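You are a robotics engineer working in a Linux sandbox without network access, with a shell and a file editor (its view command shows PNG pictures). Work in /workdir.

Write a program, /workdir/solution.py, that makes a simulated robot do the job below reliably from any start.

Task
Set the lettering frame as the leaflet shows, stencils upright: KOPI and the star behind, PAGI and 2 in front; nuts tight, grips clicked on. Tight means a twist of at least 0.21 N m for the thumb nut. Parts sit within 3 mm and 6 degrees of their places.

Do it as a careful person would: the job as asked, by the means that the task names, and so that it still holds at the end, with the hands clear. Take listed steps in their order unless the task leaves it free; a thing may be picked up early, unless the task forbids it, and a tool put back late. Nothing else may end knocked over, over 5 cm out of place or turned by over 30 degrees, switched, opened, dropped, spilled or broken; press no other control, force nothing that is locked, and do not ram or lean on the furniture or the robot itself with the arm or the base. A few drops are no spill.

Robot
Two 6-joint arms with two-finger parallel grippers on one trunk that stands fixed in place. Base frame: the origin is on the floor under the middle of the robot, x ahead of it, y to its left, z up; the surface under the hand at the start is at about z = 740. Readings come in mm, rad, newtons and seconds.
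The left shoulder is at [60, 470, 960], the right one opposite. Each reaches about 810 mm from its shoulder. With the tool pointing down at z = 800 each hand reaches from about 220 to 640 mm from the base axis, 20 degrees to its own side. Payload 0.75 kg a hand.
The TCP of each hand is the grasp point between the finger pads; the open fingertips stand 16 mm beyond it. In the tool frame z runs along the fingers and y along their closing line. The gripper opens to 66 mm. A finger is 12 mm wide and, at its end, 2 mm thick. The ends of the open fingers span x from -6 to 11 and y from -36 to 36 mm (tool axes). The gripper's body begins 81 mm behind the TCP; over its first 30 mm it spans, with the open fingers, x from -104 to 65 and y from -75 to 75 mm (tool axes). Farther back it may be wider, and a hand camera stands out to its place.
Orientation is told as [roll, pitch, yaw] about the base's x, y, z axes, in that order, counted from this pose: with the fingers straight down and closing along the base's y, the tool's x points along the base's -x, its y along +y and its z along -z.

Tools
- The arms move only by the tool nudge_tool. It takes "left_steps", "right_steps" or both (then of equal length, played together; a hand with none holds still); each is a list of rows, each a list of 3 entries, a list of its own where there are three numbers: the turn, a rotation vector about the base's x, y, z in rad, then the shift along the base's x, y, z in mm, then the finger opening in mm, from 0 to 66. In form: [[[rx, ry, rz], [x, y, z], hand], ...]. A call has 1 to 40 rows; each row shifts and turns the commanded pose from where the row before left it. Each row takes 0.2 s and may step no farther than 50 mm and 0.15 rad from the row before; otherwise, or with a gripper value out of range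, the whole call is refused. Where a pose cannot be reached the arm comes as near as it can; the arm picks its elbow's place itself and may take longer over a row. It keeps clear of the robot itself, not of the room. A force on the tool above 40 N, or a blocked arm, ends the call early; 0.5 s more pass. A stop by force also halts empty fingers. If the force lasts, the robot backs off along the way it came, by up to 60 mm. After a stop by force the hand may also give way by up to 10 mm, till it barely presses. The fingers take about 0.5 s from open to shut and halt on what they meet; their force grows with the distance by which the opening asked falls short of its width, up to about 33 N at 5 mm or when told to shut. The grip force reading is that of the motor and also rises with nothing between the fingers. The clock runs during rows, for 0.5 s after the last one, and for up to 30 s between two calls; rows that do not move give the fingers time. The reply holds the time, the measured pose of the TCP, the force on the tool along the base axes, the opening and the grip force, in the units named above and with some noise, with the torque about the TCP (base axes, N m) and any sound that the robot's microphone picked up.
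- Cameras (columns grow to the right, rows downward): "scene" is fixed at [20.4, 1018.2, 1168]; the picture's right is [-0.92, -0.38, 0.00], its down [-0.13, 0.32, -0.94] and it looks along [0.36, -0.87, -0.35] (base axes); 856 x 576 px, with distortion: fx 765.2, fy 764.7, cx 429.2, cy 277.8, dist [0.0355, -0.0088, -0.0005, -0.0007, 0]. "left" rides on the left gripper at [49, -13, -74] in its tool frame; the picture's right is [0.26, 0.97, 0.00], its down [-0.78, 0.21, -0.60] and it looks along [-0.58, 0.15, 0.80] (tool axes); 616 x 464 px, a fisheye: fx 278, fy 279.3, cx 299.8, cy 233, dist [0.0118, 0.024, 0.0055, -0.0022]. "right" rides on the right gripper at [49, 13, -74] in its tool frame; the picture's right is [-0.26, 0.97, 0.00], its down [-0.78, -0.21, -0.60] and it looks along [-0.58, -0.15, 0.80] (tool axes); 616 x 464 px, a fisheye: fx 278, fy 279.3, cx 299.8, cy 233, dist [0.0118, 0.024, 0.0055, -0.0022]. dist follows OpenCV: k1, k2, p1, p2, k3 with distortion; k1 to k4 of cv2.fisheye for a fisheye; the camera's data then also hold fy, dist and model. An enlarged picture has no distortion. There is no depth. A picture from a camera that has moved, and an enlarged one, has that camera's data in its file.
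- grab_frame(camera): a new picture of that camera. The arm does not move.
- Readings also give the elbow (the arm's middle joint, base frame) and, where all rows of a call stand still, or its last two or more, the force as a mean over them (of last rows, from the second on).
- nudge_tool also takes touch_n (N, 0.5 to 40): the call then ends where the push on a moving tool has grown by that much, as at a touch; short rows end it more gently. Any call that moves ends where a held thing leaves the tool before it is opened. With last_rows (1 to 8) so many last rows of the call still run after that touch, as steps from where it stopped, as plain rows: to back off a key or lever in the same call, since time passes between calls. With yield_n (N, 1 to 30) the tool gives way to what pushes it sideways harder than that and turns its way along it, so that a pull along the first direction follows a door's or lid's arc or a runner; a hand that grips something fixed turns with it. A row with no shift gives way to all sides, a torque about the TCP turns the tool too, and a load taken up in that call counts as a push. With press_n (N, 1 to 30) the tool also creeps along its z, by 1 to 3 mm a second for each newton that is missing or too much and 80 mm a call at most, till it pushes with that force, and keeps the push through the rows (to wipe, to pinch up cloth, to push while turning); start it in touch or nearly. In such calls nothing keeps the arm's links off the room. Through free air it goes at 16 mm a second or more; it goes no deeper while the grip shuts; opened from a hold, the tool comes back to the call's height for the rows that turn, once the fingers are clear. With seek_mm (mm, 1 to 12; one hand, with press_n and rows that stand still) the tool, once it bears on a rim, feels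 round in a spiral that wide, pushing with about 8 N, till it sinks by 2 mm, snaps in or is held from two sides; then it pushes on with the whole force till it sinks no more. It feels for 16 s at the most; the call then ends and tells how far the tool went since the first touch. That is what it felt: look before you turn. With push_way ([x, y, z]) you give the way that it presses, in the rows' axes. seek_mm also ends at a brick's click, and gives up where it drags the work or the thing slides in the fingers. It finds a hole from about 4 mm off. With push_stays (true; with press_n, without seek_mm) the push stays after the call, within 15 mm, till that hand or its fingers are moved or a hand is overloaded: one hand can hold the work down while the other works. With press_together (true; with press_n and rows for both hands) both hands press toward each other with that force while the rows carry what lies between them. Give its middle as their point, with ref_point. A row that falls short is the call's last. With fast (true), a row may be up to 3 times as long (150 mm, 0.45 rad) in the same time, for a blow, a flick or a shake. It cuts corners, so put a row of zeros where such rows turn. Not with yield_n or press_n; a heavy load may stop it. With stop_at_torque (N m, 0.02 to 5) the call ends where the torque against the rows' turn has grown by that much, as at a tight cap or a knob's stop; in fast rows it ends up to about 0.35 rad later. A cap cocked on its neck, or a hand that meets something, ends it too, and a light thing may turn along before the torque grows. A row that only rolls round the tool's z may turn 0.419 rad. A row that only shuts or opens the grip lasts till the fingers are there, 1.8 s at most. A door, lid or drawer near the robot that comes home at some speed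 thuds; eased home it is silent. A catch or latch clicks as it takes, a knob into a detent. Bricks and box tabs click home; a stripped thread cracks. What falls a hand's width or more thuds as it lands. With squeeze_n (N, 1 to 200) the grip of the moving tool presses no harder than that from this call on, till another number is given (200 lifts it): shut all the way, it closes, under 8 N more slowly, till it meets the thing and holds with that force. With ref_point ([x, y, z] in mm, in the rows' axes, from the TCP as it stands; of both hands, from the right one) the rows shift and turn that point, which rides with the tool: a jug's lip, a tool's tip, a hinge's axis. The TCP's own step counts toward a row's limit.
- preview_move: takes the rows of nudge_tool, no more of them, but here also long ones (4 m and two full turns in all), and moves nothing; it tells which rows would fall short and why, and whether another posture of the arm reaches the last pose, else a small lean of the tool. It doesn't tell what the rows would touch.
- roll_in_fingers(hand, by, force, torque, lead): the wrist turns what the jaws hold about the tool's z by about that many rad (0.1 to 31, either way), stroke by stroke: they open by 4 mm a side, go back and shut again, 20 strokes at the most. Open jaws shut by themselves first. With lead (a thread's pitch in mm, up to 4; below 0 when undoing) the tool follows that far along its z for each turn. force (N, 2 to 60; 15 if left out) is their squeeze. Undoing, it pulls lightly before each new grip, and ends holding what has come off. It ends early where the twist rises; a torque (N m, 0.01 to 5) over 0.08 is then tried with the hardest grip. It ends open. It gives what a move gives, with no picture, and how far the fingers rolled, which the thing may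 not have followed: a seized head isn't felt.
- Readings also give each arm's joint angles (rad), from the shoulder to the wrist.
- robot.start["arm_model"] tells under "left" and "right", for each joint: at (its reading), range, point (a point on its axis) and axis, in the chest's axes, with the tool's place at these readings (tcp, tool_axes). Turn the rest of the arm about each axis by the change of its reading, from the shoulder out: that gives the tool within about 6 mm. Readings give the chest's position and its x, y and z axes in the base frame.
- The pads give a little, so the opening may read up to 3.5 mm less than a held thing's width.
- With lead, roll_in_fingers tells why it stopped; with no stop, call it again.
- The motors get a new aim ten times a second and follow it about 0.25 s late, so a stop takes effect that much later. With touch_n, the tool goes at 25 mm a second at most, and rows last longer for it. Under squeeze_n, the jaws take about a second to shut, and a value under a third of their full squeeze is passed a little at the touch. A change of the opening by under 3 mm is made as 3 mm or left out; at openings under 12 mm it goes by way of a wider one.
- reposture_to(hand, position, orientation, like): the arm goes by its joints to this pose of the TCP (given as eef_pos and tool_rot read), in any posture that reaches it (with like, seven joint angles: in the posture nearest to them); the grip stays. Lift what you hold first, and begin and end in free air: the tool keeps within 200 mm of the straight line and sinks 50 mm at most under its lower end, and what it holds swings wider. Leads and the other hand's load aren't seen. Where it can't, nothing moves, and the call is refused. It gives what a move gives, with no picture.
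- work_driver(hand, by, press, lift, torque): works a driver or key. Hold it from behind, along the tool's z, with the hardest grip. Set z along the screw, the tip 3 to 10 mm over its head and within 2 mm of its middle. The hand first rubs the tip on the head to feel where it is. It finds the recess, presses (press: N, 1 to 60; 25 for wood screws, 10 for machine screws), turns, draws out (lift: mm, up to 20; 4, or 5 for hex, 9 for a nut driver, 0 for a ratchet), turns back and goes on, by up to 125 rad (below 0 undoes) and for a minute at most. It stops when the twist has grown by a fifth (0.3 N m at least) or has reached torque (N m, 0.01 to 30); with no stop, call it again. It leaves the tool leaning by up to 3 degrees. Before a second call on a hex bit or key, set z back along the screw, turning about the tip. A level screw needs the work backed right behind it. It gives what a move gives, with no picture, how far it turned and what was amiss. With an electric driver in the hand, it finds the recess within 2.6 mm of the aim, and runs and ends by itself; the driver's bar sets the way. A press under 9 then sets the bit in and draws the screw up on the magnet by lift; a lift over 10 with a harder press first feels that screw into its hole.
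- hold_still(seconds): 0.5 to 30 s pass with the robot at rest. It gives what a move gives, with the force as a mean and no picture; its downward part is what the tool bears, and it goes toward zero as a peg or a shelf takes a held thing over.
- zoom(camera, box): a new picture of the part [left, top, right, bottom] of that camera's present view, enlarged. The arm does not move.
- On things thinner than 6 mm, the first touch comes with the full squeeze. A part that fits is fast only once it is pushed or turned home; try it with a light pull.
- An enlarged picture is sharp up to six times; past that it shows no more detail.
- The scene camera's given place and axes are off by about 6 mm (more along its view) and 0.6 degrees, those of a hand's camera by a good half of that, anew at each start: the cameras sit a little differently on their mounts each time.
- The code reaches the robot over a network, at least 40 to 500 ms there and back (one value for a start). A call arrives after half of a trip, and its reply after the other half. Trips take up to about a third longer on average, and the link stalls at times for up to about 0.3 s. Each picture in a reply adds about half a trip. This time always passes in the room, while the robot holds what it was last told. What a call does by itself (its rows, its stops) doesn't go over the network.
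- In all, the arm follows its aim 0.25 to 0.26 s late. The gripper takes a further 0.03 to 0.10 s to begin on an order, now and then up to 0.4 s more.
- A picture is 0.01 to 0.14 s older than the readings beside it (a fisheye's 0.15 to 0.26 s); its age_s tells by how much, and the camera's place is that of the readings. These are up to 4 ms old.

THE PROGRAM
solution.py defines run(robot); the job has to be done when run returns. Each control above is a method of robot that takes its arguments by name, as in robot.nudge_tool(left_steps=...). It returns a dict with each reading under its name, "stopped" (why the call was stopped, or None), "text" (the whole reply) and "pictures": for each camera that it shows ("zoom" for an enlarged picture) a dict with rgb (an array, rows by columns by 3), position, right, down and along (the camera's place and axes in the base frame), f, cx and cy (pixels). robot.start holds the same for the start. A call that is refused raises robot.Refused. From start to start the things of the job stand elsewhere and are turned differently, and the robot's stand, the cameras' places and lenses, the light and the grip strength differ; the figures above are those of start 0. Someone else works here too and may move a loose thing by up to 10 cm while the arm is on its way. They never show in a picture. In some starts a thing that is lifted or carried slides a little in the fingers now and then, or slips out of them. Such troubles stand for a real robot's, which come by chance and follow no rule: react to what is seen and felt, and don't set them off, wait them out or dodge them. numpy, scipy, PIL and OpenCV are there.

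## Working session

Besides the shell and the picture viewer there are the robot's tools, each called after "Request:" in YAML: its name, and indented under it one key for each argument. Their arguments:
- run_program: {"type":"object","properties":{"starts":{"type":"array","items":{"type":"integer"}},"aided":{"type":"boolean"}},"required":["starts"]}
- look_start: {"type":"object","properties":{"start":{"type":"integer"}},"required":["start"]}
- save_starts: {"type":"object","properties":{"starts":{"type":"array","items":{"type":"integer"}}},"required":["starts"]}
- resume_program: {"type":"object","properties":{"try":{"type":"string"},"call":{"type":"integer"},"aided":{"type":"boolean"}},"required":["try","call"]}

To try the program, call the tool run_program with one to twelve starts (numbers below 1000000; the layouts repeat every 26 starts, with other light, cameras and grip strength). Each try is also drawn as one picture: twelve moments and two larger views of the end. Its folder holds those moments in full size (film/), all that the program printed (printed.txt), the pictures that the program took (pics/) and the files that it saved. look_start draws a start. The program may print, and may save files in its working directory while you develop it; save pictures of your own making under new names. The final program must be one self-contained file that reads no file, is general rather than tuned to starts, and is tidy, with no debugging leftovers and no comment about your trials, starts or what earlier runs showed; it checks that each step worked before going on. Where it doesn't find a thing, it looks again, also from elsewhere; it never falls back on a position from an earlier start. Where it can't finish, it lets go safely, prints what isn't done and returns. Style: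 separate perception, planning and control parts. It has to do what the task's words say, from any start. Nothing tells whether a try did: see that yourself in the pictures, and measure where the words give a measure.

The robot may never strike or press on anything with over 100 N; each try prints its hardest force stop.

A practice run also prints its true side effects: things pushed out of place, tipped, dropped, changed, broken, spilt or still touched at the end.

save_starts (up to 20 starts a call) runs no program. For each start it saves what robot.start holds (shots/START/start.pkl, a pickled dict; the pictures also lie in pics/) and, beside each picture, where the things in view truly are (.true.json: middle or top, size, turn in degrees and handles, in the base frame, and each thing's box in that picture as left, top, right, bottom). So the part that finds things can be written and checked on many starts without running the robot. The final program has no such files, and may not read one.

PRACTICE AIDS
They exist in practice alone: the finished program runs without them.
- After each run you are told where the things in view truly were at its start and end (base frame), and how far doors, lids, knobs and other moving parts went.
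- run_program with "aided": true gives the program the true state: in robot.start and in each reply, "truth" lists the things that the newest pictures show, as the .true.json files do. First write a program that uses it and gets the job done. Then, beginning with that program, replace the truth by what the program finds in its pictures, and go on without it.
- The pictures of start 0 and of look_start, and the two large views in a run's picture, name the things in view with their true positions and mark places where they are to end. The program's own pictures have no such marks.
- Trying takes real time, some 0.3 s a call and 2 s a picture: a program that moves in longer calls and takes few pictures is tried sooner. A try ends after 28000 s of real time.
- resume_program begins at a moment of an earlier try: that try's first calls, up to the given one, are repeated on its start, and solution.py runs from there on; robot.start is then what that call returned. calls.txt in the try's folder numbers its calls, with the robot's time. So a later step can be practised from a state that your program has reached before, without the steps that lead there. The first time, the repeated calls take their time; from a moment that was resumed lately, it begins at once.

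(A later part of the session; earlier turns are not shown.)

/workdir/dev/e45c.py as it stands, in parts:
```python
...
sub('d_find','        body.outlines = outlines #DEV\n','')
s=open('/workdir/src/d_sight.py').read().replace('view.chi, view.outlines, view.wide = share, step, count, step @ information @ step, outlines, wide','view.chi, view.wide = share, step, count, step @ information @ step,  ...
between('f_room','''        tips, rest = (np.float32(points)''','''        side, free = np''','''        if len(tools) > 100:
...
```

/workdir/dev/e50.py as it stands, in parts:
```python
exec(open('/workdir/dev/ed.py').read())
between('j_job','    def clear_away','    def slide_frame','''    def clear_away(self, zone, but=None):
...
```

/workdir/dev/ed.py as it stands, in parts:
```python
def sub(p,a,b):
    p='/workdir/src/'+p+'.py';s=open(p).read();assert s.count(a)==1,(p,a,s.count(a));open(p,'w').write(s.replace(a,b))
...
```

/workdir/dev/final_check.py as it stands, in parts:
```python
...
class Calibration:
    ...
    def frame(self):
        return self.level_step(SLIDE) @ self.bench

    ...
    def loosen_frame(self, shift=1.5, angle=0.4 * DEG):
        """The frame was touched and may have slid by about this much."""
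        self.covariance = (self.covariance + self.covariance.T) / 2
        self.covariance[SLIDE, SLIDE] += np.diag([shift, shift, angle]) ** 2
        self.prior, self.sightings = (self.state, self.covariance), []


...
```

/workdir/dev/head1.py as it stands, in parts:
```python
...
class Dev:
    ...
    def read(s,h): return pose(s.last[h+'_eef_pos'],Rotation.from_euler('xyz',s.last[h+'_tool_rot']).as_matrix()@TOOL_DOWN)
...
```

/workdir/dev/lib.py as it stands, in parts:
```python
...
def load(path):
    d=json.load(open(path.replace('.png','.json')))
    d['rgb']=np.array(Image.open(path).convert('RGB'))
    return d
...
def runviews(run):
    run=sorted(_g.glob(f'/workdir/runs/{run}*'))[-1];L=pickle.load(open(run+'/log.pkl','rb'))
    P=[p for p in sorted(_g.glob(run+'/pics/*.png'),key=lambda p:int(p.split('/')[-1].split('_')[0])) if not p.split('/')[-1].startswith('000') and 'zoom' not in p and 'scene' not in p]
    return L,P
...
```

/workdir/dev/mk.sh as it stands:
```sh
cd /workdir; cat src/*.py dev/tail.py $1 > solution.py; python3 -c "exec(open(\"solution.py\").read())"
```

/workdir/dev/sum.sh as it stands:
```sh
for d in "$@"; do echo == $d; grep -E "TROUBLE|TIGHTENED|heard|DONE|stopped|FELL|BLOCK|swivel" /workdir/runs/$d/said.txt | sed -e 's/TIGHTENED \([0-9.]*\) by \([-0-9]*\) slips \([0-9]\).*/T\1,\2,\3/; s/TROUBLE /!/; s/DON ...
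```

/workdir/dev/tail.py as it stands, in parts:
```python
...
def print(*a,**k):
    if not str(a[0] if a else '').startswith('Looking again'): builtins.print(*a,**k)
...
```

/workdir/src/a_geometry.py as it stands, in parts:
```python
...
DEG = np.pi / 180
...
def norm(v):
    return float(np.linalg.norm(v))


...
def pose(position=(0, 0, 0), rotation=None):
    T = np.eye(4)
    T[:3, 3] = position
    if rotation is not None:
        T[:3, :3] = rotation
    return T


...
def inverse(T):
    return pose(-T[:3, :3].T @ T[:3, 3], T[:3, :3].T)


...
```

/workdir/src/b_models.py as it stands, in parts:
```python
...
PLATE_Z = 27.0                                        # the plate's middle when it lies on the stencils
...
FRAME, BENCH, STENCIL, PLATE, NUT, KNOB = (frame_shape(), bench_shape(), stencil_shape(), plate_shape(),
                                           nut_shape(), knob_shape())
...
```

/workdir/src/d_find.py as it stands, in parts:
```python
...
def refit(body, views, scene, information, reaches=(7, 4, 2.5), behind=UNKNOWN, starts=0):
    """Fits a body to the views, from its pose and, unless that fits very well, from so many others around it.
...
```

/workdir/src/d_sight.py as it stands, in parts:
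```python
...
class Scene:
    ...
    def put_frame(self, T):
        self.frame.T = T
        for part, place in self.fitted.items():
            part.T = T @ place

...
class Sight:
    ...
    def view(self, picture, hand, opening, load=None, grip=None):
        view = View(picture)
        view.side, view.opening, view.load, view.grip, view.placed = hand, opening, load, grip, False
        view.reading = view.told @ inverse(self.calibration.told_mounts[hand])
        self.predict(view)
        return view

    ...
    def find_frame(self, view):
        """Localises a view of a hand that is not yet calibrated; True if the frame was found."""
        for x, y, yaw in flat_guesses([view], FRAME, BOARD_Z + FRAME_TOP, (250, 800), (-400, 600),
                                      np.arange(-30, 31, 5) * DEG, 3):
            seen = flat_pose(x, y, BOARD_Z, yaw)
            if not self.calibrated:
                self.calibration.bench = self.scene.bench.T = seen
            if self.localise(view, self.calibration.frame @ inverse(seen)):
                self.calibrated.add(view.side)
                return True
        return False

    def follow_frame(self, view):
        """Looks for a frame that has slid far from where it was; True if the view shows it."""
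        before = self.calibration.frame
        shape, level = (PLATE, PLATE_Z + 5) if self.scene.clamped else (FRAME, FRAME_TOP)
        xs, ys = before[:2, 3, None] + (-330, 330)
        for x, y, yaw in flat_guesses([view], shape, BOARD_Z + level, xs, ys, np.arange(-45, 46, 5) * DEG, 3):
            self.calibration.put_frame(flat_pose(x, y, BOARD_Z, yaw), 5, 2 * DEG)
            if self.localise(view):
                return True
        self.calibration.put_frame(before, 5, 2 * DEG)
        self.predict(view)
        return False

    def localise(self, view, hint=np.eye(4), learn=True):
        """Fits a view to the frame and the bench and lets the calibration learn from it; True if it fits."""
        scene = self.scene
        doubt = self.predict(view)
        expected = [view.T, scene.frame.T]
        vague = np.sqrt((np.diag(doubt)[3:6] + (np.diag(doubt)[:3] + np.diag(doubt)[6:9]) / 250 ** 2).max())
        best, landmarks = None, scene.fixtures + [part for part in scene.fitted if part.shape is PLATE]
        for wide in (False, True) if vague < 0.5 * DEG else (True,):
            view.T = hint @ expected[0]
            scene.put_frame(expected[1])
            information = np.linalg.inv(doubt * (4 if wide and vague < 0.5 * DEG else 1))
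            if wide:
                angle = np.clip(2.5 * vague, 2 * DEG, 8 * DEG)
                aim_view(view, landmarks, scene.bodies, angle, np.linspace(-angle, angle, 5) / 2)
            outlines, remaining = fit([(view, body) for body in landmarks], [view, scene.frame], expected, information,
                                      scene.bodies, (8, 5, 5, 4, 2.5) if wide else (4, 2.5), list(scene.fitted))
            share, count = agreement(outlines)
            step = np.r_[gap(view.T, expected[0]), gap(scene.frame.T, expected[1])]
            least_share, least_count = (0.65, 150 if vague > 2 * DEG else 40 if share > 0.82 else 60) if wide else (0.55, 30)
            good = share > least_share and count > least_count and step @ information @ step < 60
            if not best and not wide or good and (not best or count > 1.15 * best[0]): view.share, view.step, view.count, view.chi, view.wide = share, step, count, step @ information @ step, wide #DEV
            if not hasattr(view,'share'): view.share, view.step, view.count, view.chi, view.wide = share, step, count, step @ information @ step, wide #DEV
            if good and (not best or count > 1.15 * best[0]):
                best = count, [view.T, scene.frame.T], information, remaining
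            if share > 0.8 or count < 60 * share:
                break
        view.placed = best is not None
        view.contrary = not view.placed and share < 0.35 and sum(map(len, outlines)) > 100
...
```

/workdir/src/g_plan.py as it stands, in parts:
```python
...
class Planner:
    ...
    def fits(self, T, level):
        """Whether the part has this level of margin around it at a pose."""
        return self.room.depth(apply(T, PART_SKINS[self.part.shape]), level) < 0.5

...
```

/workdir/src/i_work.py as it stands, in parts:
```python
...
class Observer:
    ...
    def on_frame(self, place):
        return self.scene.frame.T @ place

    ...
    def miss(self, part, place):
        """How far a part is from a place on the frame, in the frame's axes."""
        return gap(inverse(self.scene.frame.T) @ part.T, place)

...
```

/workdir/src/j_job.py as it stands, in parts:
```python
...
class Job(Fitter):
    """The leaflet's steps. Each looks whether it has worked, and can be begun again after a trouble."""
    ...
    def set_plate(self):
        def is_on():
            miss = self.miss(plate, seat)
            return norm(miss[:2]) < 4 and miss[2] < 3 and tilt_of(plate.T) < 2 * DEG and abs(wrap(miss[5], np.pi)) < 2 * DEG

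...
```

```bash
cd /workdir && cat dev/al.py; python3 dev/al.py 050_start93 451 468; cat src/h_arm.py
```

```text
exec(open('/workdir/dev/lib.py').read())
run=sorted(_g.glob(f'/workdir/runs/{sys.argv[1]}*'))[-1];L=pickle.load(open(run+'/log.pkl','rb'))['A']
st=pickle.load(open('/workdir/shots/0/start.pkl','rb'));cal,sc,si=rig0(st)
np.set_printoptions(precision=1)
for e in L:
    if float(sys.argv[2])<=e['t']<=float(sys.argv[3]):
        ch=cal.chains[e['side']]
        print('%.1f'%e['t'],e['side'][0],e['n'],e['reading'][:3,3],angs(e['reading']),'lag',gap(e['aim'],e['reading'])*[1,1,1,57,57,57],'q',np.array2string(ch.solve(e['reading']),precision=2),'sp %.0f'%ch.spare_reach(e['reading'],np.zeros(6)),'F',e['force'],e['opening'],e.get('err',np.zeros(3))[:3],e['stopped'] or '')
451.8 r 2 [346.9  69.1 803.9] [-85 -49   2] lag [ 4.7  3.8 16.7  2.3 -0.6  0.8] q [0.92 0.8  1.46 1.29 0.53 1.33] sp 106 F [ 4.6  5.7 -5.1] 47.1 [-0.4  0.1  2.8] 
456.9 r 16 [ 300.  -426.7  960.2] [ 4  1 -3] lag [ 1.9 -0.9 -3.4 -0.8 -0.5  0.3] q [ 0.22 -0.32  2.24 -0.06  1.22  0.17] sp 327 F [4.7 0.6 1. ] 66.0 [-1.4 -0.7  0.2] 
462.5 l 24 [355.5 101.5 808.4] [177  -2  -1] lag [ 3.5 -5.1 -2.3 -1.9 -1.3 -0.4] q [ 0.91  0.61  1.54 -0.05  0.99 -2.25] sp 131 F [-3.8  4.8  2. ] 65.8 [-0.8  1.9 -0.1] 
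464.0 l 2 [358.3  97.3 790.9] [178  -3  -1] lag [ 1.3 -1.9 -5.1 -1.3 -0.8  0. ] q [ 0.91  0.65  1.54 -0.05  0.94 -2.24] sp 129 F [-0.8  0.1  2.5] 65.8 [ 2.3 -2.1  2.8] 
464.8 l 1 [357.7  98.1 789.6] [178  -2  -1] lag [ 0.1 -0.5 -5.1 -0.9 -0.5 -0. ] q [ 0.91  0.65  1.54 -0.05  0.93 -2.24] sp 129 F [ 0.5 -0.8  1.4] 65.8 [ 1.7 -1.3  1.5] 
466.1 l 2 [355.8  92.2 781. ] [177  -3   0] lag [  1.5   5.6 -13.2  -0.2   0.1   0.6] q [ 0.92  0.66  1.55 -0.05  0.9  -2.24] sp 129 F [-0.4 -1.8 11.6] 65.1 [-0.1 -7.   8.9] 
466.9 l 1 [354.2  90.5 779.5] [176  -3   0] lag [  4.   15.9 -20.1   1.1   0.9   2.3] q [ 0.93  0.67  1.54 -0.04  0.9  -2.26] sp 127 F [-0.7 -3.6 15.4] 64.5 [-1.7 -8.8  7.5] 
467.9 l 2 [357.8 102.6 790.2] [178  -1  -1] lag [ 5.4 -8.3 11.9 -3.  -2.3 -0.1] q [ 0.9   0.65  1.54 -0.04  0.96 -2.25] sp 128 F [-0.1 -0.1 -3.4] 65.8 [ 3.4 12.  -9.3] 


# =====================================================================================
# Control: the arms
# =====================================================================================

OPEN, SHUT = 66.0, 1.5                                            # empty fingers shut to less than this
JOINT_STIFFNESS = np.array([75, 265, 235, 58, 125, 9]) * 1e3      # N mm / rad
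JOINT_JITTER = np.array([2, 3.5, 5.5, 2.4, 4.5, 3.2]) * 1e-3
PICTURE_AGE = 0.3                                                 # s, at the most


class Trouble(Exception):
    """A step did not work."""


class OutOfReach(Trouble):
    """No hand gets to where a step needs it."""


class Link:
    """The calls to the robot, and its newest readings."""

    def __init__(self, robot):
        self.robot, self.readings, self.snaps = robot, robot.start, 0

    def call(self, name, **arguments):
        try:
            self.readings = getattr(self.robot, name)(**arguments)
        except self.robot.Refused as refusal:
            raise Trouble(f"the robot refused a call ({refusal})") from refusal
        sounds = [line for line in self.readings["text"].splitlines() if line.startswith("heard")]
        self.snaps += any("snap" in line or "click" in line for line in sounds)
        if sounds: say('  ',sounds,'t',self.readings['time']) #DEV
        return self.readings

    def pose(self, side):
        angles = Rotation.from_euler("xyz", self.readings[side + "_tool_rot"])
        return pose(self.readings[side + "_eef_pos"], angles.as_matrix() @ TOOL_DOWN)

    def picture(self, side):
        """A picture of a hand at rest; since pictures lag behind the readings, it has to have rested that long."""
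        time.sleep(PICTURE_AGE)
        return self.robot.grab_frame(camera=side)["pictures"][side]

    def zoom(self, side, pixels):
        """An enlarged picture of the square around these pixels."""
        low, high = pixels.min(0), pixels.max(0)
        half = np.clip((high - low).max() / 2, 50, 200)
        middle = np.clip((low + high) / 2, half, np.array([615, 463]) - half)
        corners = np.r_[middle - half, middle + half].astype(int).tolist()
        return self.robot.zoom(camera=side, box=corners)["pictures"]["zoom"]


class Lag:
    """Learns how far the tool's reading trails its aim.

    The parts are an offset between the aim and the robot's own command (6), each joint's friction against
    its last turn (6) and the sag under the weight of the arm and of the hand (7).
    """

    def __init__(self, chain, reading):
        self.chain, self.way = chain, np.zeros(6)
        self.state = np.r_[0, 0, -7, turn_vector(TOOL_DOWN.T @ reading[:3, :3]),
                           np.array([2.2, 16.4, 6.5, 2.8, 3.9, 3, 3, 16, -22, 2, 0, 14, 2.7]) * 1e-3]
        self.covariance = np.diag(np.r_[3, 3, 4, np.array([10, 10, 5, 1, 4, 2, 1, 1.5, 1, 5, 5, 6, 3, 2, 4, 2]) * 1e-3] ** 2)

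    def slopes(self, q):
        tool, jacobian = self.chain.forward(q)
        wrist = (carried_over(tool[:3, :3] @ self.chain.wrist_in_tool) @ jacobian)[2] / 500
        upper = np.eye(6)[1] * np.sin(q[1] + self.chain.shoulder_zero)
        joints = np.c_[np.diag(self.way), np.diag(wrist)[:, 1:3], upper, np.diag(jacobian[2] / 200 - 2.5 * wrist)[:, 1:5]]
        return np.c_[block_diag(np.eye(3), tool[:3, :3]), jacobian @ joints], jacobian

    def expect(self, q, step=0):
        """The lag at these joint angles, reached by this step."""
        self.way = np.clip(self.way + step / 0.004, -1, 1)
        return self.slopes(q)[0] @ self.state

    def forget(self, shift, angle):
        self.covariance[:6, :6] += np.linalg.inv(spread(shift, angle))

    def learn(self, q, lag):
        self.forget(0.15, 0.0005)
        slopes, jacobian = self.slopes(q)
        noise = jacobian * JOINT_JITTER ** 2 @ jacobian.T + np.linalg.inv(spread(0.2, 0.0005))
        surprise = lag - slopes @ self.state
        if surprise @ np.linalg.solve(slopes @ self.covariance @ slopes.T + noise, surprise) > 45:
            say('  SURPRISE',surprise*[1,1,1,57,57,57]) #DEV
            self.forget(norm(surprise[:3]) + 0.1, norm(surprise[3:]) + 0.001)
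        gain = self.covariance @ slopes.T @ np.linalg.inv(slopes @ self.covariance @ slopes.T + noise)
        self.state += gain @ surprise
        self.covariance -= gain @ slopes @ self.covariance


def paced(poses, shift, angle):
    """Poses along a path, evenly spaced and no farther apart than this, easing in and out."""
    steps = [gap(b, a) for a, b in zip(poses, poses[1:])]
    marks = np.r_[0, np.cumsum([max(norm(s[:3]) / shift, norm(s[3:]) / angle, 1e-6) for s in steps])]
    count = int(marks[-1]) + 1
    weights = np.r_[0.5, np.ones(count - 1), 0.5] if count > 2 else np.ones(count)
    spaced = []
    for mark in np.cumsum(weights) / weights.sum() * marks[-1]:
        k = min(np.searchsorted(marks, mark), len(steps)) - 1
        spaced.append(moved(poses[k], steps[k] * min((mark - marks[k]) / (marks[k + 1] - marks[k]), 1)))
    return spaced


class Arm:
    """Moves one hand to true poses; its joints are soft, so it aims past them by what it trails."""

    def __init__(self, link, calibration, side):
        self.link, self.calibration, self.side = link, calibration, side
        self.chain, self.aim, self.asked = calibration.chains[side], link.pose(side), OPEN
        self.lag = Lag(self.chain, self.aim)
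        self.load, self.grip, self.width = None, None, 0    # the part held, the tool's pose in its axes, its width
        self.source = None                                  # the tool's pose where it took that part

    @property
    def reading(self):
        return self.link.pose(self.side)

    @property
    def joints(self):
        return self.chain.solve(self.reading)

    @property
    def tool(self):
        return self.calibration.tool(self.side, self.reading)

    @property
    def opening(self):
        return self.link.readings[self.side + "_opening"]

    @property
    def force(self):
        return np.array(self.link.readings[self.side + "_contact_force"])

    @property
    def moment(self):
        return np.array(self.link.readings[self.side + "_moment"])

    def yielding(self, q, lever):
        """The tool's step for each newton that pushes it down at this lever from the TCP."""
        jacobian = self.chain.forward(q)[1]
        return -jacobian @ ((carried_over(lever) @ jacobian)[2] / JOINT_STIFFNESS)

    def resting_twist(self):
        """The torque about the vertical once the arm has come to rest."""
        return np.mean([self.link.call("hold_still", seconds=0.5)[self.side + "_moment"][2] for _ in range(2)])

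    def send(self, aims, openings, **options):
        """Plays the aims as rows; returns why the robot stopped early, or None."""
        rows = []
        for aim, opening in zip(aims, openings):
            step = gap(aim, self.aim)
            count = int(max(norm(step[:3]) / 49, norm(step[3:]) / 0.148)) + 1
            rows += [[(step[3:] / count).tolist(), (step[:3] / count).tolist(), float(opening)]] * count
            self.aim, self.asked = aim, opening
        for first in range(0, len(rows), 40):
            stopped = self.link.call("nudge_tool", **{self.side + "_steps": rows[first:first + 40]}, **options)["stopped"]
            ALOG.append(dict(q=np.array(self.link.readings[self.side+'_joint angles'])[self.chain.used],side=self.side,aim=self.aim,reading=self.reading,way=self.lag.way.copy(),state=self.lag.state.copy(),force=self.force,moment=self.moment,opening=self.opening,stopped=stopped,t=self.link.readings['time'],n=len(rows),load=self.load is not None,learn=False)) #DEV
            if np.abs(ALOG[-1]['q']-self.joints).max()>.3: say('  POSTURE',ALOG[-1]['q'],self.joints) #DEV
            if stopped:
                say('  stopped:',stopped[:200]) #DEV
                self.lose_aim()
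                return stopped
        return None

    def lose_aim(self):
        """After the robot has changed its command by itself."""
        self.aim = moved(self.reading, self.lag.expect(self.joints))
        self.lag.forget(8, 0.03)

    def aims(self, tools, push=0.0):
        """What to command so that the tool goes through these poses, its pads bearing down with this force."""
        aims, before = [], self.joints
        for tool in tools:
            reading = self.calibration.reading(self.side, tool)
            q = self.chain.solve(reading)
            aims.append(moved(reading, self.lag.expect(q, q - before) + push * self.yielding(q, tool[:3, :3] @ PAD)))
            before = q
        return aims

    def follow(self, tools, opening=None, speed=40, free=True, push=0.0, start=None, **options):
        """Goes through the poses; free tells that the hand will touch nothing."""
        path = [self.tool if start is None else start] + list(tools)
        aims = self.aims(paced(path, speed, min(speed / 250, 0.14)), push)
        stopped = self.send(aims, [self.asked if opening is None else opening] * len(aims), **options)
        miss = gap(self.tool, tools[-1])
        if not stopped and (norm(miss[3:]) > 12 * DEG or free and norm(miss[:3]) > 25):
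            say('  FELL SHORT',miss*[1,1,1,57,57,57]) #DEV
            self.lose_aim()
            return "fell short"
        if free and not stopped:
            self.lag.learn(self.joints, gap(self.aim, self.reading))
            ALOG[-1]['learn']=True;ALOG[-1]['err']=gap(self.tool,tools[-1]) #DEV
        return stopped

    def settle(self, tool, side=1.0, height=2.0, angle=1.0 * DEG, tries=8):
        """Goes to a pose close by and corrects itself till it is this near; returns why it was stopped, or None."""
        wide_misses = 0
        for attempt in range(tries):
            miss = gap(self.tool, tool)
            if max(norm(miss[:2]) / side, abs(miss[2]) / height, norm(miss[3:]) / angle) < 1 + 0.1 * attempt:
                break
            if attempt > 1 and norm(miss[:3]) > 7:
                self.lag.forget(8, 0.03)
                wide_misses += 1
                say('  BLOCKED?',wide_misses,miss[:3],self.force) #DEV
                if wide_misses > 2 or self.force @ unit(miss[:3]) > 5:
                    return "blocked"
            stopped = self.follow([tool], speed=12)
            if stopped:
                return stopped
        return None

    def drag(self, tool):
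        """Goes level to a pose against the friction of what the hand holds, aiming past it by what it falls short."""
        start, end = self.tool, tool
        for _ in range(4):
            stopped = self.follow([end], speed=6, free=False, start=start)
            miss = gap(tool, self.tool) * (1, 1, 0, 0, 0, 1)
            say('  dragged',miss*[1,1,1,57,57,57],self.force,self.opening) #DEV
            start, end = end, moved(end, miss)
            if stopped or norm(miss[:2]) < 4 or norm(gap(end, tool)[:2]) > 45:
                break
        self.follow([self.tool], free=False)

    def press(self, point, force, floor):
        """Bears down at a point, step by step up to this force, till a snap is heard or the tool sinks to the floor."""
        start, snaps, offset = self.tool, self.link.snaps, np.zeros(6)
        give = self.yielding(self.joints, point - start[:3, 3])
        for push in np.arange(3, force, min(3 / abs(give[2]), 2)):
            stopped = self.send(self.aims([moved(start, give * push + offset)]), [self.asked])
            say('   press %.0f z%.1f'%(push,self.tool[2,3]-floor),gap(start,self.tool)[:2],self.force,self.opening) #DEV
            if stopped or self.link.snaps > snaps or self.tool[2, 3] < floor:
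                break
            offset[:2] += gap(start, self.tool)[:2] / 2
        self.follow([self.tool], free=False)

    def fingers(self, opening, **options):
        return self.send([self.aim], [opening], **options)
ALOG=[] #DEV
```

```bash
cd /workdir && cat dev/ed.py && python3 - <<'EOF'
exec(open('dev/ed.py').read())
sub('src/d_sight.py','''    @property
    def bodies(self):
''','''    @property
    def landmarks(self):
        """What a view is placed by. The plate hides most of the frame; till it is fitted, the stencils stand in."""
        covers = [part for part in self.parts if part.shape is PLATE and norm(part.at - self.frame.at) < 100]
        return self.fixtures + (list(self.fitted) if covers and not self.clamped else covers)

    @property
    def bodies(self):
''')
sub('src/d_sight.py','''            if self.localise(view, self.calibration.frame @ inverse(seen)):''','''            if self.localise(view, self.calibration.frame @ inverse(seen), guessed=True):''')
sub('src/d_sight.py','''            if self.localise(view):
                return True
        self.calibration.put_frame(before''','''            if self.localise(view, guessed=True):
                return True
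        self.calibration.put_frame(before''')
sub('src/d_sight.py','''    def localise(self, view, hint=np.eye(4), learn=True):
        """Fits a view to the frame and the bench and lets the calibration learn from it; True if it fits."""
''','''    def localise(self, view, hint=np.eye(4), learn=True, guessed=False):
        """Fits a view to the frame and the bench and lets the calibration learn from it; True if it fits.

        A fit needs more points if it starts from a guess or ends far from where it started.
        """
''')
sub('src/d_sight.py','''        best, landmarks = None, scene.fixtures + [part for part in scene.fitted if part.shape is PLATE]
''','''        best, landmarks = None, scene.landmarks
''')
sub('src/d_sight.py','''            least_share, least_count = (0.65, 150 if vague > 2 * DEG else 40 if share > 0.82 else 60) if wide else (0.55, 30)
''','''            far = guessed or norm(step[3:6]) > 2 * DEG or norm(step[6:9]) > 8
            least_share, least_count = (0.65, 150 if far else 40 if share > 0.82 else 60) if wide else (0.55, 30)
''')
EOF
grep -n "def follow_frame" -A14 src/d_sight.py
```

```text
def sub(p,a,b):
    p='/workdir/src/'+p+'.py';s=open(p).read();assert s.count(a)==1,(p,a,s.count(a));open(p,'w').write(s.replace(a,b))
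def between(p,a,b,new):
    p='/workdir/src/'+p+'.py';s=open(p).read();assert s.count(a)==1,(p,a,s.count(a));i=s.index(a);k=s.index(b,i) if b else len(s);open(p,'w').write(s[:i]+new+s[k:])
90:    def follow_frame(self, view):
91-        """Looks for a frame that has slid far from where it was; True if the view shows it."""
92-        before = self.calibration.frame
93-        shape, level = (PLATE, PLATE_Z + 5) if self.scene.clamped else (FRAME, FRAME_TOP)
94-        xs, ys = before[:2, 3, None] + (-330, 330)
95-        for x, y, yaw in flat_guesses([view], shape, BOARD_Z + level, xs, ys, np.arange(-45, 46, 5) * DEG, 3):
96-            self.calibration.put_frame(flat_pose(x, y, BOARD_Z, yaw), 5, 2 * DEG)
97-            if self.localise(view):
98-                return True
99-        self.calibration.put_frame(before, 5, 2 * DEG)
100-        self.predict(view)
101-        return False
102-
103-    def localise(self, view, hint=np.eye(4), learn=True):
104-        """Fits a view to the frame and the bench and lets the calibration learn from it; True if it fits."""Traceback (most recent call last):
  File "<stdin>", line 2, in <module>
  File "<string>", line 2, in sub
FileNotFoundError: [Errno 2] No such file or directory: '/workdir/src/src/d_sight.py.py'
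```

```bash
cd /workdir && python3 - <<'EOF'
exec(open('dev/ed.py').read())
sub('d_sight','''    @property
    def bodies(self):
''','''    @property
    def landmarks(self):
        """What a view is placed by. The plate hides most of the frame; till it is fitted, the stencils stand in."""
        covers = [part for part in self.parts if part.shape is PLATE and norm(part.at - self.frame.at) < 100]
        return self.fixtures + (list(self.fitted) if covers and not self.clamped else covers)

    @property
    def bodies(self):
''')
sub('d_sight','''            if self.localise(view):
                return True
        self.calibration.put_frame(before''','''            if self.localise(view, guessed=True):
                return True
        self.calibration.put_frame(before''')
sub('d_sight','''    def localise(self, view, hint=np.eye(4), learn=True):
        """Fits a view to the frame and the bench and lets the calibration learn from it; True if it fits."""
''','''    def localise(self, view, hint=np.eye(4), learn=True, guessed=False):
        """Fits a view to the frame and the bench and lets the calibration learn from it; True if it fits.

        The fit needs more points where the camera's pose is vague, or the frame's is guessed or changes much.
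        """
''')
sub('d_sight','''        vague = np.sqrt((np.diag(doubt)[3:6] + (np.diag(doubt)[:3] + np.diag(doubt)[6:9]) / 250 ** 2).max())
        best, landmarks = None, scene.fixtures + [part for part in scene.fitted if part.shape is PLATE]
''','''        camera_doubt = np.diag(doubt)[3:6] + np.diag(doubt)[:3] / 250 ** 2
        vague = np.sqrt((camera_doubt + np.diag(doubt)[6:9] / 250 ** 2).max())
        best, landmarks = None, scene.landmarks
''')
sub('d_sight','''            least_share, least_count = (0.65, 150 if vague > 2 * DEG else 40 if share > 0.82 else 60) if wide else (0.55, 30)
''','''            bold = guessed or np.sqrt(camera_doubt.max()) > 2 * DEG or norm(step[6:9]) > 15
            least_share, least_count = (0.65, 150 if bold else 40 if share > 0.82 else 60) if wide else (0.55, 30)
''')
EOF
cat > dev/t2.py <<'EOF'
# plate check offline from s4 checkpoints
exec(open('/workdir/dev/lib.py').read())
import re,traceback
def rest(path):
    G=globals();D={k:v for k,v in G.items() if isinstance(v,Shape) or isinstance(v,type) and v.__module__==Job.__module__};D['link']=None
    class U(pickle.Unpickler):
        def persistent_load(s,k): return D[k]
    return U(open(path,'rb')).load()
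for run in sys.argv[1:]:
    L,P=runviews(run);V=L['V'];S=open(f'runs/{run}/said.txt').read()
    held=[i for i,v in enumerate(V) if v['load']=='plate'];first=next(i for i in range(held[0],len(V)) if V[i]['load'] is None)
    j=rest(f'runs/{run}/s4.ckpt');sc=j.scene;plate=[p for p in sc.parts if p.shape is PLATE][0]
    seat=pose((0,0,PLATE_Z));print(run,re.findall(r'seated plate (.*?) slide',S)[:1])
    for i in (first,first+1):
        d=V[i]
        plate.T=dict(V[first]['parts'])['plate'].copy()
        j.calibration.loosen_frame()
        t=time.time();v=j.sight.view(load(P[i]),d['side'],d['opening']);j.sight.localise(v)
        ok=j.refit(plate,[v],False,[j.on_frame(seat),plate.T]);m=j.miss(plate,seat)
        print('   ',i,v.placed,round(v.share,2),v.count,'old',d['count'],'frame step',v.step[6:8],round(v.step[11]/DEG,2),'plate',round(plate.merit,2),m[:3],(m[3:5]/DEG),'%.1fs'%(time.time()-t))
EOF
python3 dev/t2.py $(cd runs; ls -d 050_* 049_start102 049_start82)
```

```text
049_start102 ['0.88 [-0.5 -0.1  2.9] [-1.4  0.4 -0.1]']
    86 True 0.77 358 old 45 frame step [0.18 0.01] 0.01 plate 0.88 [-0.59  0.18  2.9 ] [-1.47  0.38] 0.6s
    87 False 0.96 24 old 58 frame step [-0.2   0.04] 0.09 plate 0.8 [-0.91 -1.45  1.06] [-1.29 -0.19] 0.5s
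049_start82 ['0.88 [-1.2 -0.1  0.6] [ 0.1  0.3 -0.2]']
    89 True 0.8 339 old 13 frame step [-0.23  0.18] 0.27 plate 0.93 [-0.09  0.21  0.13] [-0.07  0.03] 0.5s
    90 True 0.83 455 old 37 frame step [-0.61  0.04] -0.15 plate 0.82 [0.35 0.28 0.27] [-0.1   0.17] 0.2s
050_start101 ['0.8 [-0.1 -0.6  0.5] [0.  0.2 0.4]']
    75 True 0.79 362 old 30 frame step [-0.32  0.21] 0.06 plate 0.89 [ 0.06 -0.51  0.42] [-0.01  0.1 ] 0.6s
    76 True 0.86 480 old 64 frame step [-1.08 -0.14] -0.06 plate 0.81 [ 0.87 -0.24  0.51] [-0.01  0.16] 0.2s
050_start108 []
    104 True 0.85 370 old 21 frame step [-0.68  0.56] 0.12 plate 0.91 [ 1.56 -0.62  0.36] [-0.17  0.18] 0.2s
    105 True 0.8 397 old 33 frame step [-0.19 -0.3 ] -0.1 plate 0.76 [ 1.54 -1.27  0.32] [-0.07  0.08] 0.5s
050_start128 ['0.91 [ 0.3 -1.  -0.1] [0.1 0.3 0. ]']
    89 True 0.78 367 old 41 frame step [0.17 0.31] 0.06 plate 0.9 [ 0.14 -0.84  0.17] [0.06 0.26] 0.6s
    90 True 0.66 62 old 77 frame step [0.44 0.24] 0.32 plate 0.76 [-0.91 -0.36  0.58] [-0.19 -0.1 ] 0.7s
050_start129 ['0.92 [ 0.1 -0.4  0.3] [ 0.  0. -0.]']
    81 True 0.79 342 old 34 frame step [-0.28  0.43] -0.04 plate 0.93 [ 0.48 -0.68  0.44] [0.02 0.03] 0.5s
    82 True 1.0 37 old 37 frame step [ 0. -0.] -0.0 plate 0.0 [ 0.42 -0.81  2.23] [-0.13 -0.32] 0.1s
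050_start84 ['0.93 [-1.   0.4  0.7] [-0.   0.2 -0.1]']
    79 True 0.86 376 old 30 frame step [-0.26  0.61] 0.27 plate 0.91 [-0.45  0.21  0.33] [0.1  0.23] 0.2s
    80 True 0.86 493 old 60 frame step [-0.5  -0.23] -0.03 plate 0.92 [-0.19  0.53  0.63] [-0.02  0.24] 0.2s
050_start89 ['0.88 [ 0.4 -0.8  0. ] [0.2 0.6 0.4]']
    81 True 0.67 291 old 35 frame step [ 0.73 -0.49] -0.01 plate 0.89 [-0.58  0.34 -0.15] [-0.01  0.04] 0.4s
    82 True 0.74 422 old 77 frame step [-1.51 -0.08] 0.03 plate 0.88 [ 0.63 -0.31  0.14] [0.22 0.63] 0.4s
050_start91 ['0.88 [ 0.5  0.6 -0.1] [-0.1  0.1  0.1]']
    79 True 0.74 320 old 31 frame step [-0.5   0.37] -0.04 plate 0.91 [ 1.23 -0.63  0.49] [0.08 0.03] 0.6s
    80 False 0.91 29 old 29 frame step [-0. -0.] -0.0 plate 0.0 [1.19 1.43 0.51] [-0.21 -0.15] 0.0s
050_start92 ['0.9 [-1.   0.8  0.2] [ 0.1  0.1 -0. ]']
    93 True 0.81 350 old 42 frame step [0.12 0.28] 0.16 plate 0.9 [-1.02  0.63  0.07] [0.15 0.13] 0.2s
    94 True 0.9 38 old 45 frame step [-1.28  0.06] 0.05 plate 0.76 [-2.08  0.43  0.04] [-0.89 -0.4 ] 0.5s
050_start93 ['0.74 [-0.3  0.9  3.1] [-0.3  3.  -0.5]']
    79 True 0.7 323 old 29 frame step [-0.2  -0.57] -0.0 plate 0.87 [-0.32  0.77  3.18] [-0.03  2.93] 0.5s
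    80 True 0.79 442 old 68 frame step [-0.89 -0.52] 0.3 plate 0.72 [0.5  1.18 3.34] [-0.31  3.01] 0.8s
050_start94 ['0.88 [-0.9  0.5  0. ] [ 0.  -0.   0.2]']
    84 True 0.71 316 old 31 frame step [0.85 0.07] 0.01 plate 0.88 [-1.06  0.93  0.17] [-0.06 -0.01] 0.6s
    85 True 0.73 84 old 83 frame step [0.27 0.09] -0.17 plate 0.76 [-0.63  2.67  0.46] [-0.54 -0.17] 0.8s
050_start95 ['0.91 [ 0.7 -0.5  0.3] [ 0.1  0.2 -0.2]']
    74 True 0.75 331 old 42 frame step [0.08 0.06] -0.03 plate 0.91 [ 0.7  -0.1   0.47] [0.07 0.19] 0.5s
    75 True 0.91 96 old 102 frame step [-0.18 -0.55] -0.19 plate 0.77 [-0.08  0.52  0.75] [-0.08  0.09] 0.4s
050_start98 ['0.91 [-0.7  0.   0.3] [0.  0.1 0.1]']
    69 True 0.81 364 old 34 frame step [ 0.22 -0.36] -0.22 plate 0.91 [-0.6   0.41  0.23] [0.08 0.16] 0.2s
    70 True 0.71 55 old 127 frame step [-0.86 -0.79] 0.03 plate 0.71 [-0.62 -0.29  0.25] [0.3  0.05] 0.9s
```

```bash
cd /workdir && python3 - <<'EOF'
exec(open('dev/ed.py').read())
sub('j_job','''norm(miss[:2]) < 4 and miss[2] < 3 and tilt_of''','''norm(miss[:2]) < 4 and miss[2] < 2 and tilt_of''')
EOF
grep -n '803\.[5-9]' runs/050_start108/calls.txt | cut -c1-150; ls dev/exp*.py | tail -3; cat > dev/exp51.py <<'EOF'
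RESUME='/workdir/runs/050_start108/s4.ckpt';FROM=4;UNTIL=9
EOF
sh dev/mk.sh dev/exp51.py
```

```text
453:453 803.7 s nudge_tool
dev/exp7.py
dev/exp8.py
dev/exp9.py
```

Request:
resume_program:
  try: "050_start108"
  call: 453

```text
start 108: the program ran to its end; ended at 2451 s after 828 calls; force stops 0; side effects: none; picture: runs/051_start108/film.png
truly, at the start (base frame, mm): letter k stencil middle [613.0, -262.0, 760.0], turned -90.0 degrees; letter o stencil middle [447.0, -334.0, 760.0], turned -90.0 degrees; letter p stencil middle [696.0, -190.0, 760.0], turned -90.0 degrees; letter i stencil middle [530.0, -262.0, 760.0], turned -90.0 degrees; star stencil middle [701.0, -324.0, 760.0], turned -173.0 degrees; letter p stencil middle [447.0, -190.0, 760.0], turned -90.0 degrees; letter a stencil middle [530.0, -334.0, 760.0], turned -90.0 degrees; letter g stencil middle [696.0, -262.0, 760.0], turned -90.0 degrees; letter i stencil middle [613.0, -190.0, 760.0], turned -90.0 degrees; number two stencil middle [447.0, -262.0, 760.0], turned -90.0 degrees; clamp plate middle [571.0, 385.0, 765.0], turned 0.0 degrees; thumb nut middle [395.0, 159.0, 751.0], turned 111.0 degrees; thumb nut middle [458.0, 252.0, 760.0], turned -100.0 degrees; thumb nut middle [439.0, 100.0, 760.0], turned -29.0 degrees; thumb nut middle [436.0, -53.0, 760.0], turned 84.0 degrees; lifting grip middle [477.0, 151.0, 765.0], turned -2.0 degrees
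truly, at the end (base frame, mm): letter k stencil middle [619.0, 130.0, 766.0], turned -93.0 degrees; letter o stencil middle [617.0, 86.0, 766.0], turned -93.0 degrees; letter p stencil middle [542.0, 133.0, 766.0], turned -93.0 degrees; letter i stencil middle [534.0, 0.0, 766.0], turned -93.0 degrees; star stencil middle [611.0, -48.0, 766.0], turned -92.0 degrees; letter p stencil middle [614.0, 40.0, 766.0], turned -93.0 degrees; letter a stencil middle [539.0, 90.0, 766.0], turned -94.0 degrees; letter g stencil middle [537.0, 45.0, 766.0], turned -93.0 degrees; letter i stencil middle [612.0, -3.0, 766.0], turned -93.0 degrees; number two stencil middle [533.0, -44.0, 766.0], turned -93.0 degrees; clamp plate middle [577.0, 43.0, 779.0], turned -93.0 degrees; thumb nut middle [649.0, 171.0, 792.0], turned -179.0 degrees; thumb nut middle [517.0, 178.0, 792.0], turned -2.0 degrees; thumb nut middle [503.0, -85.0, 792.0], turned 27.0 degrees; thumb nut middle [635.0, -92.0, 792.0], turned -166.0 degrees; lifting grip middle [567.0, -129.0, 782.0], turned 160.0 degrees
OK troubles 0 bugs 0 MB 188
```

```bash
cd /workdir && grep -n 'landmarks\|bold' src/d_sight.py | cut -c1-150 && sh dev/sum.sh 051_start108 | cut -c1-400 && sh dev/mk.sh dev/full.py && tail -3 solution.py | cut -c1-100 && rm -rf dev/old/src_052 && cp -r src dev/old/src_052 && df -h /workdir | tail -1
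```

```text
33:    def landmarks(self):
119:        best, landmarks = None, scene.landmarks
126:                aim_view(view, landmarks, scene.bodies, angle, np.linspace(-angle, angle, 5) / 2)
127:            outlines, remaining = fit([(view, body) for body in landmarks], [view, scene.frame], expected, information,
131:            bold = guessed or np.sqrt(camera_doubt.max()) > 2 * DEG or norm(step[6:9]) > 15
132:            least_share, least_count = (0.65, 150 if bold else 40 if share > 0.82 else 60) if wide else (0.55, 30)
== 051_start108
#|#| T0.34,222,2| T0.34,78,1| T0.45,218,1| T0.33,62,1| T0.38,5,1| T0.36,13,1| T0.41,5,1| T0.36,2,1|#| ['heard: snap'] t 2368.9| ['heard: snap'] t 2412.0|#|#
    z=j.link.robot.zoom(camera=arm.side,box=b)['pictures']['zoom'];pickle.dump((z,v.T,v.told,j.scene
def brief(r): return [l for l in r['text'].split('\n') if not l.startswith(('left_','right_','chest'

/dev/vda        252G  4.9G   77G   6% /
```

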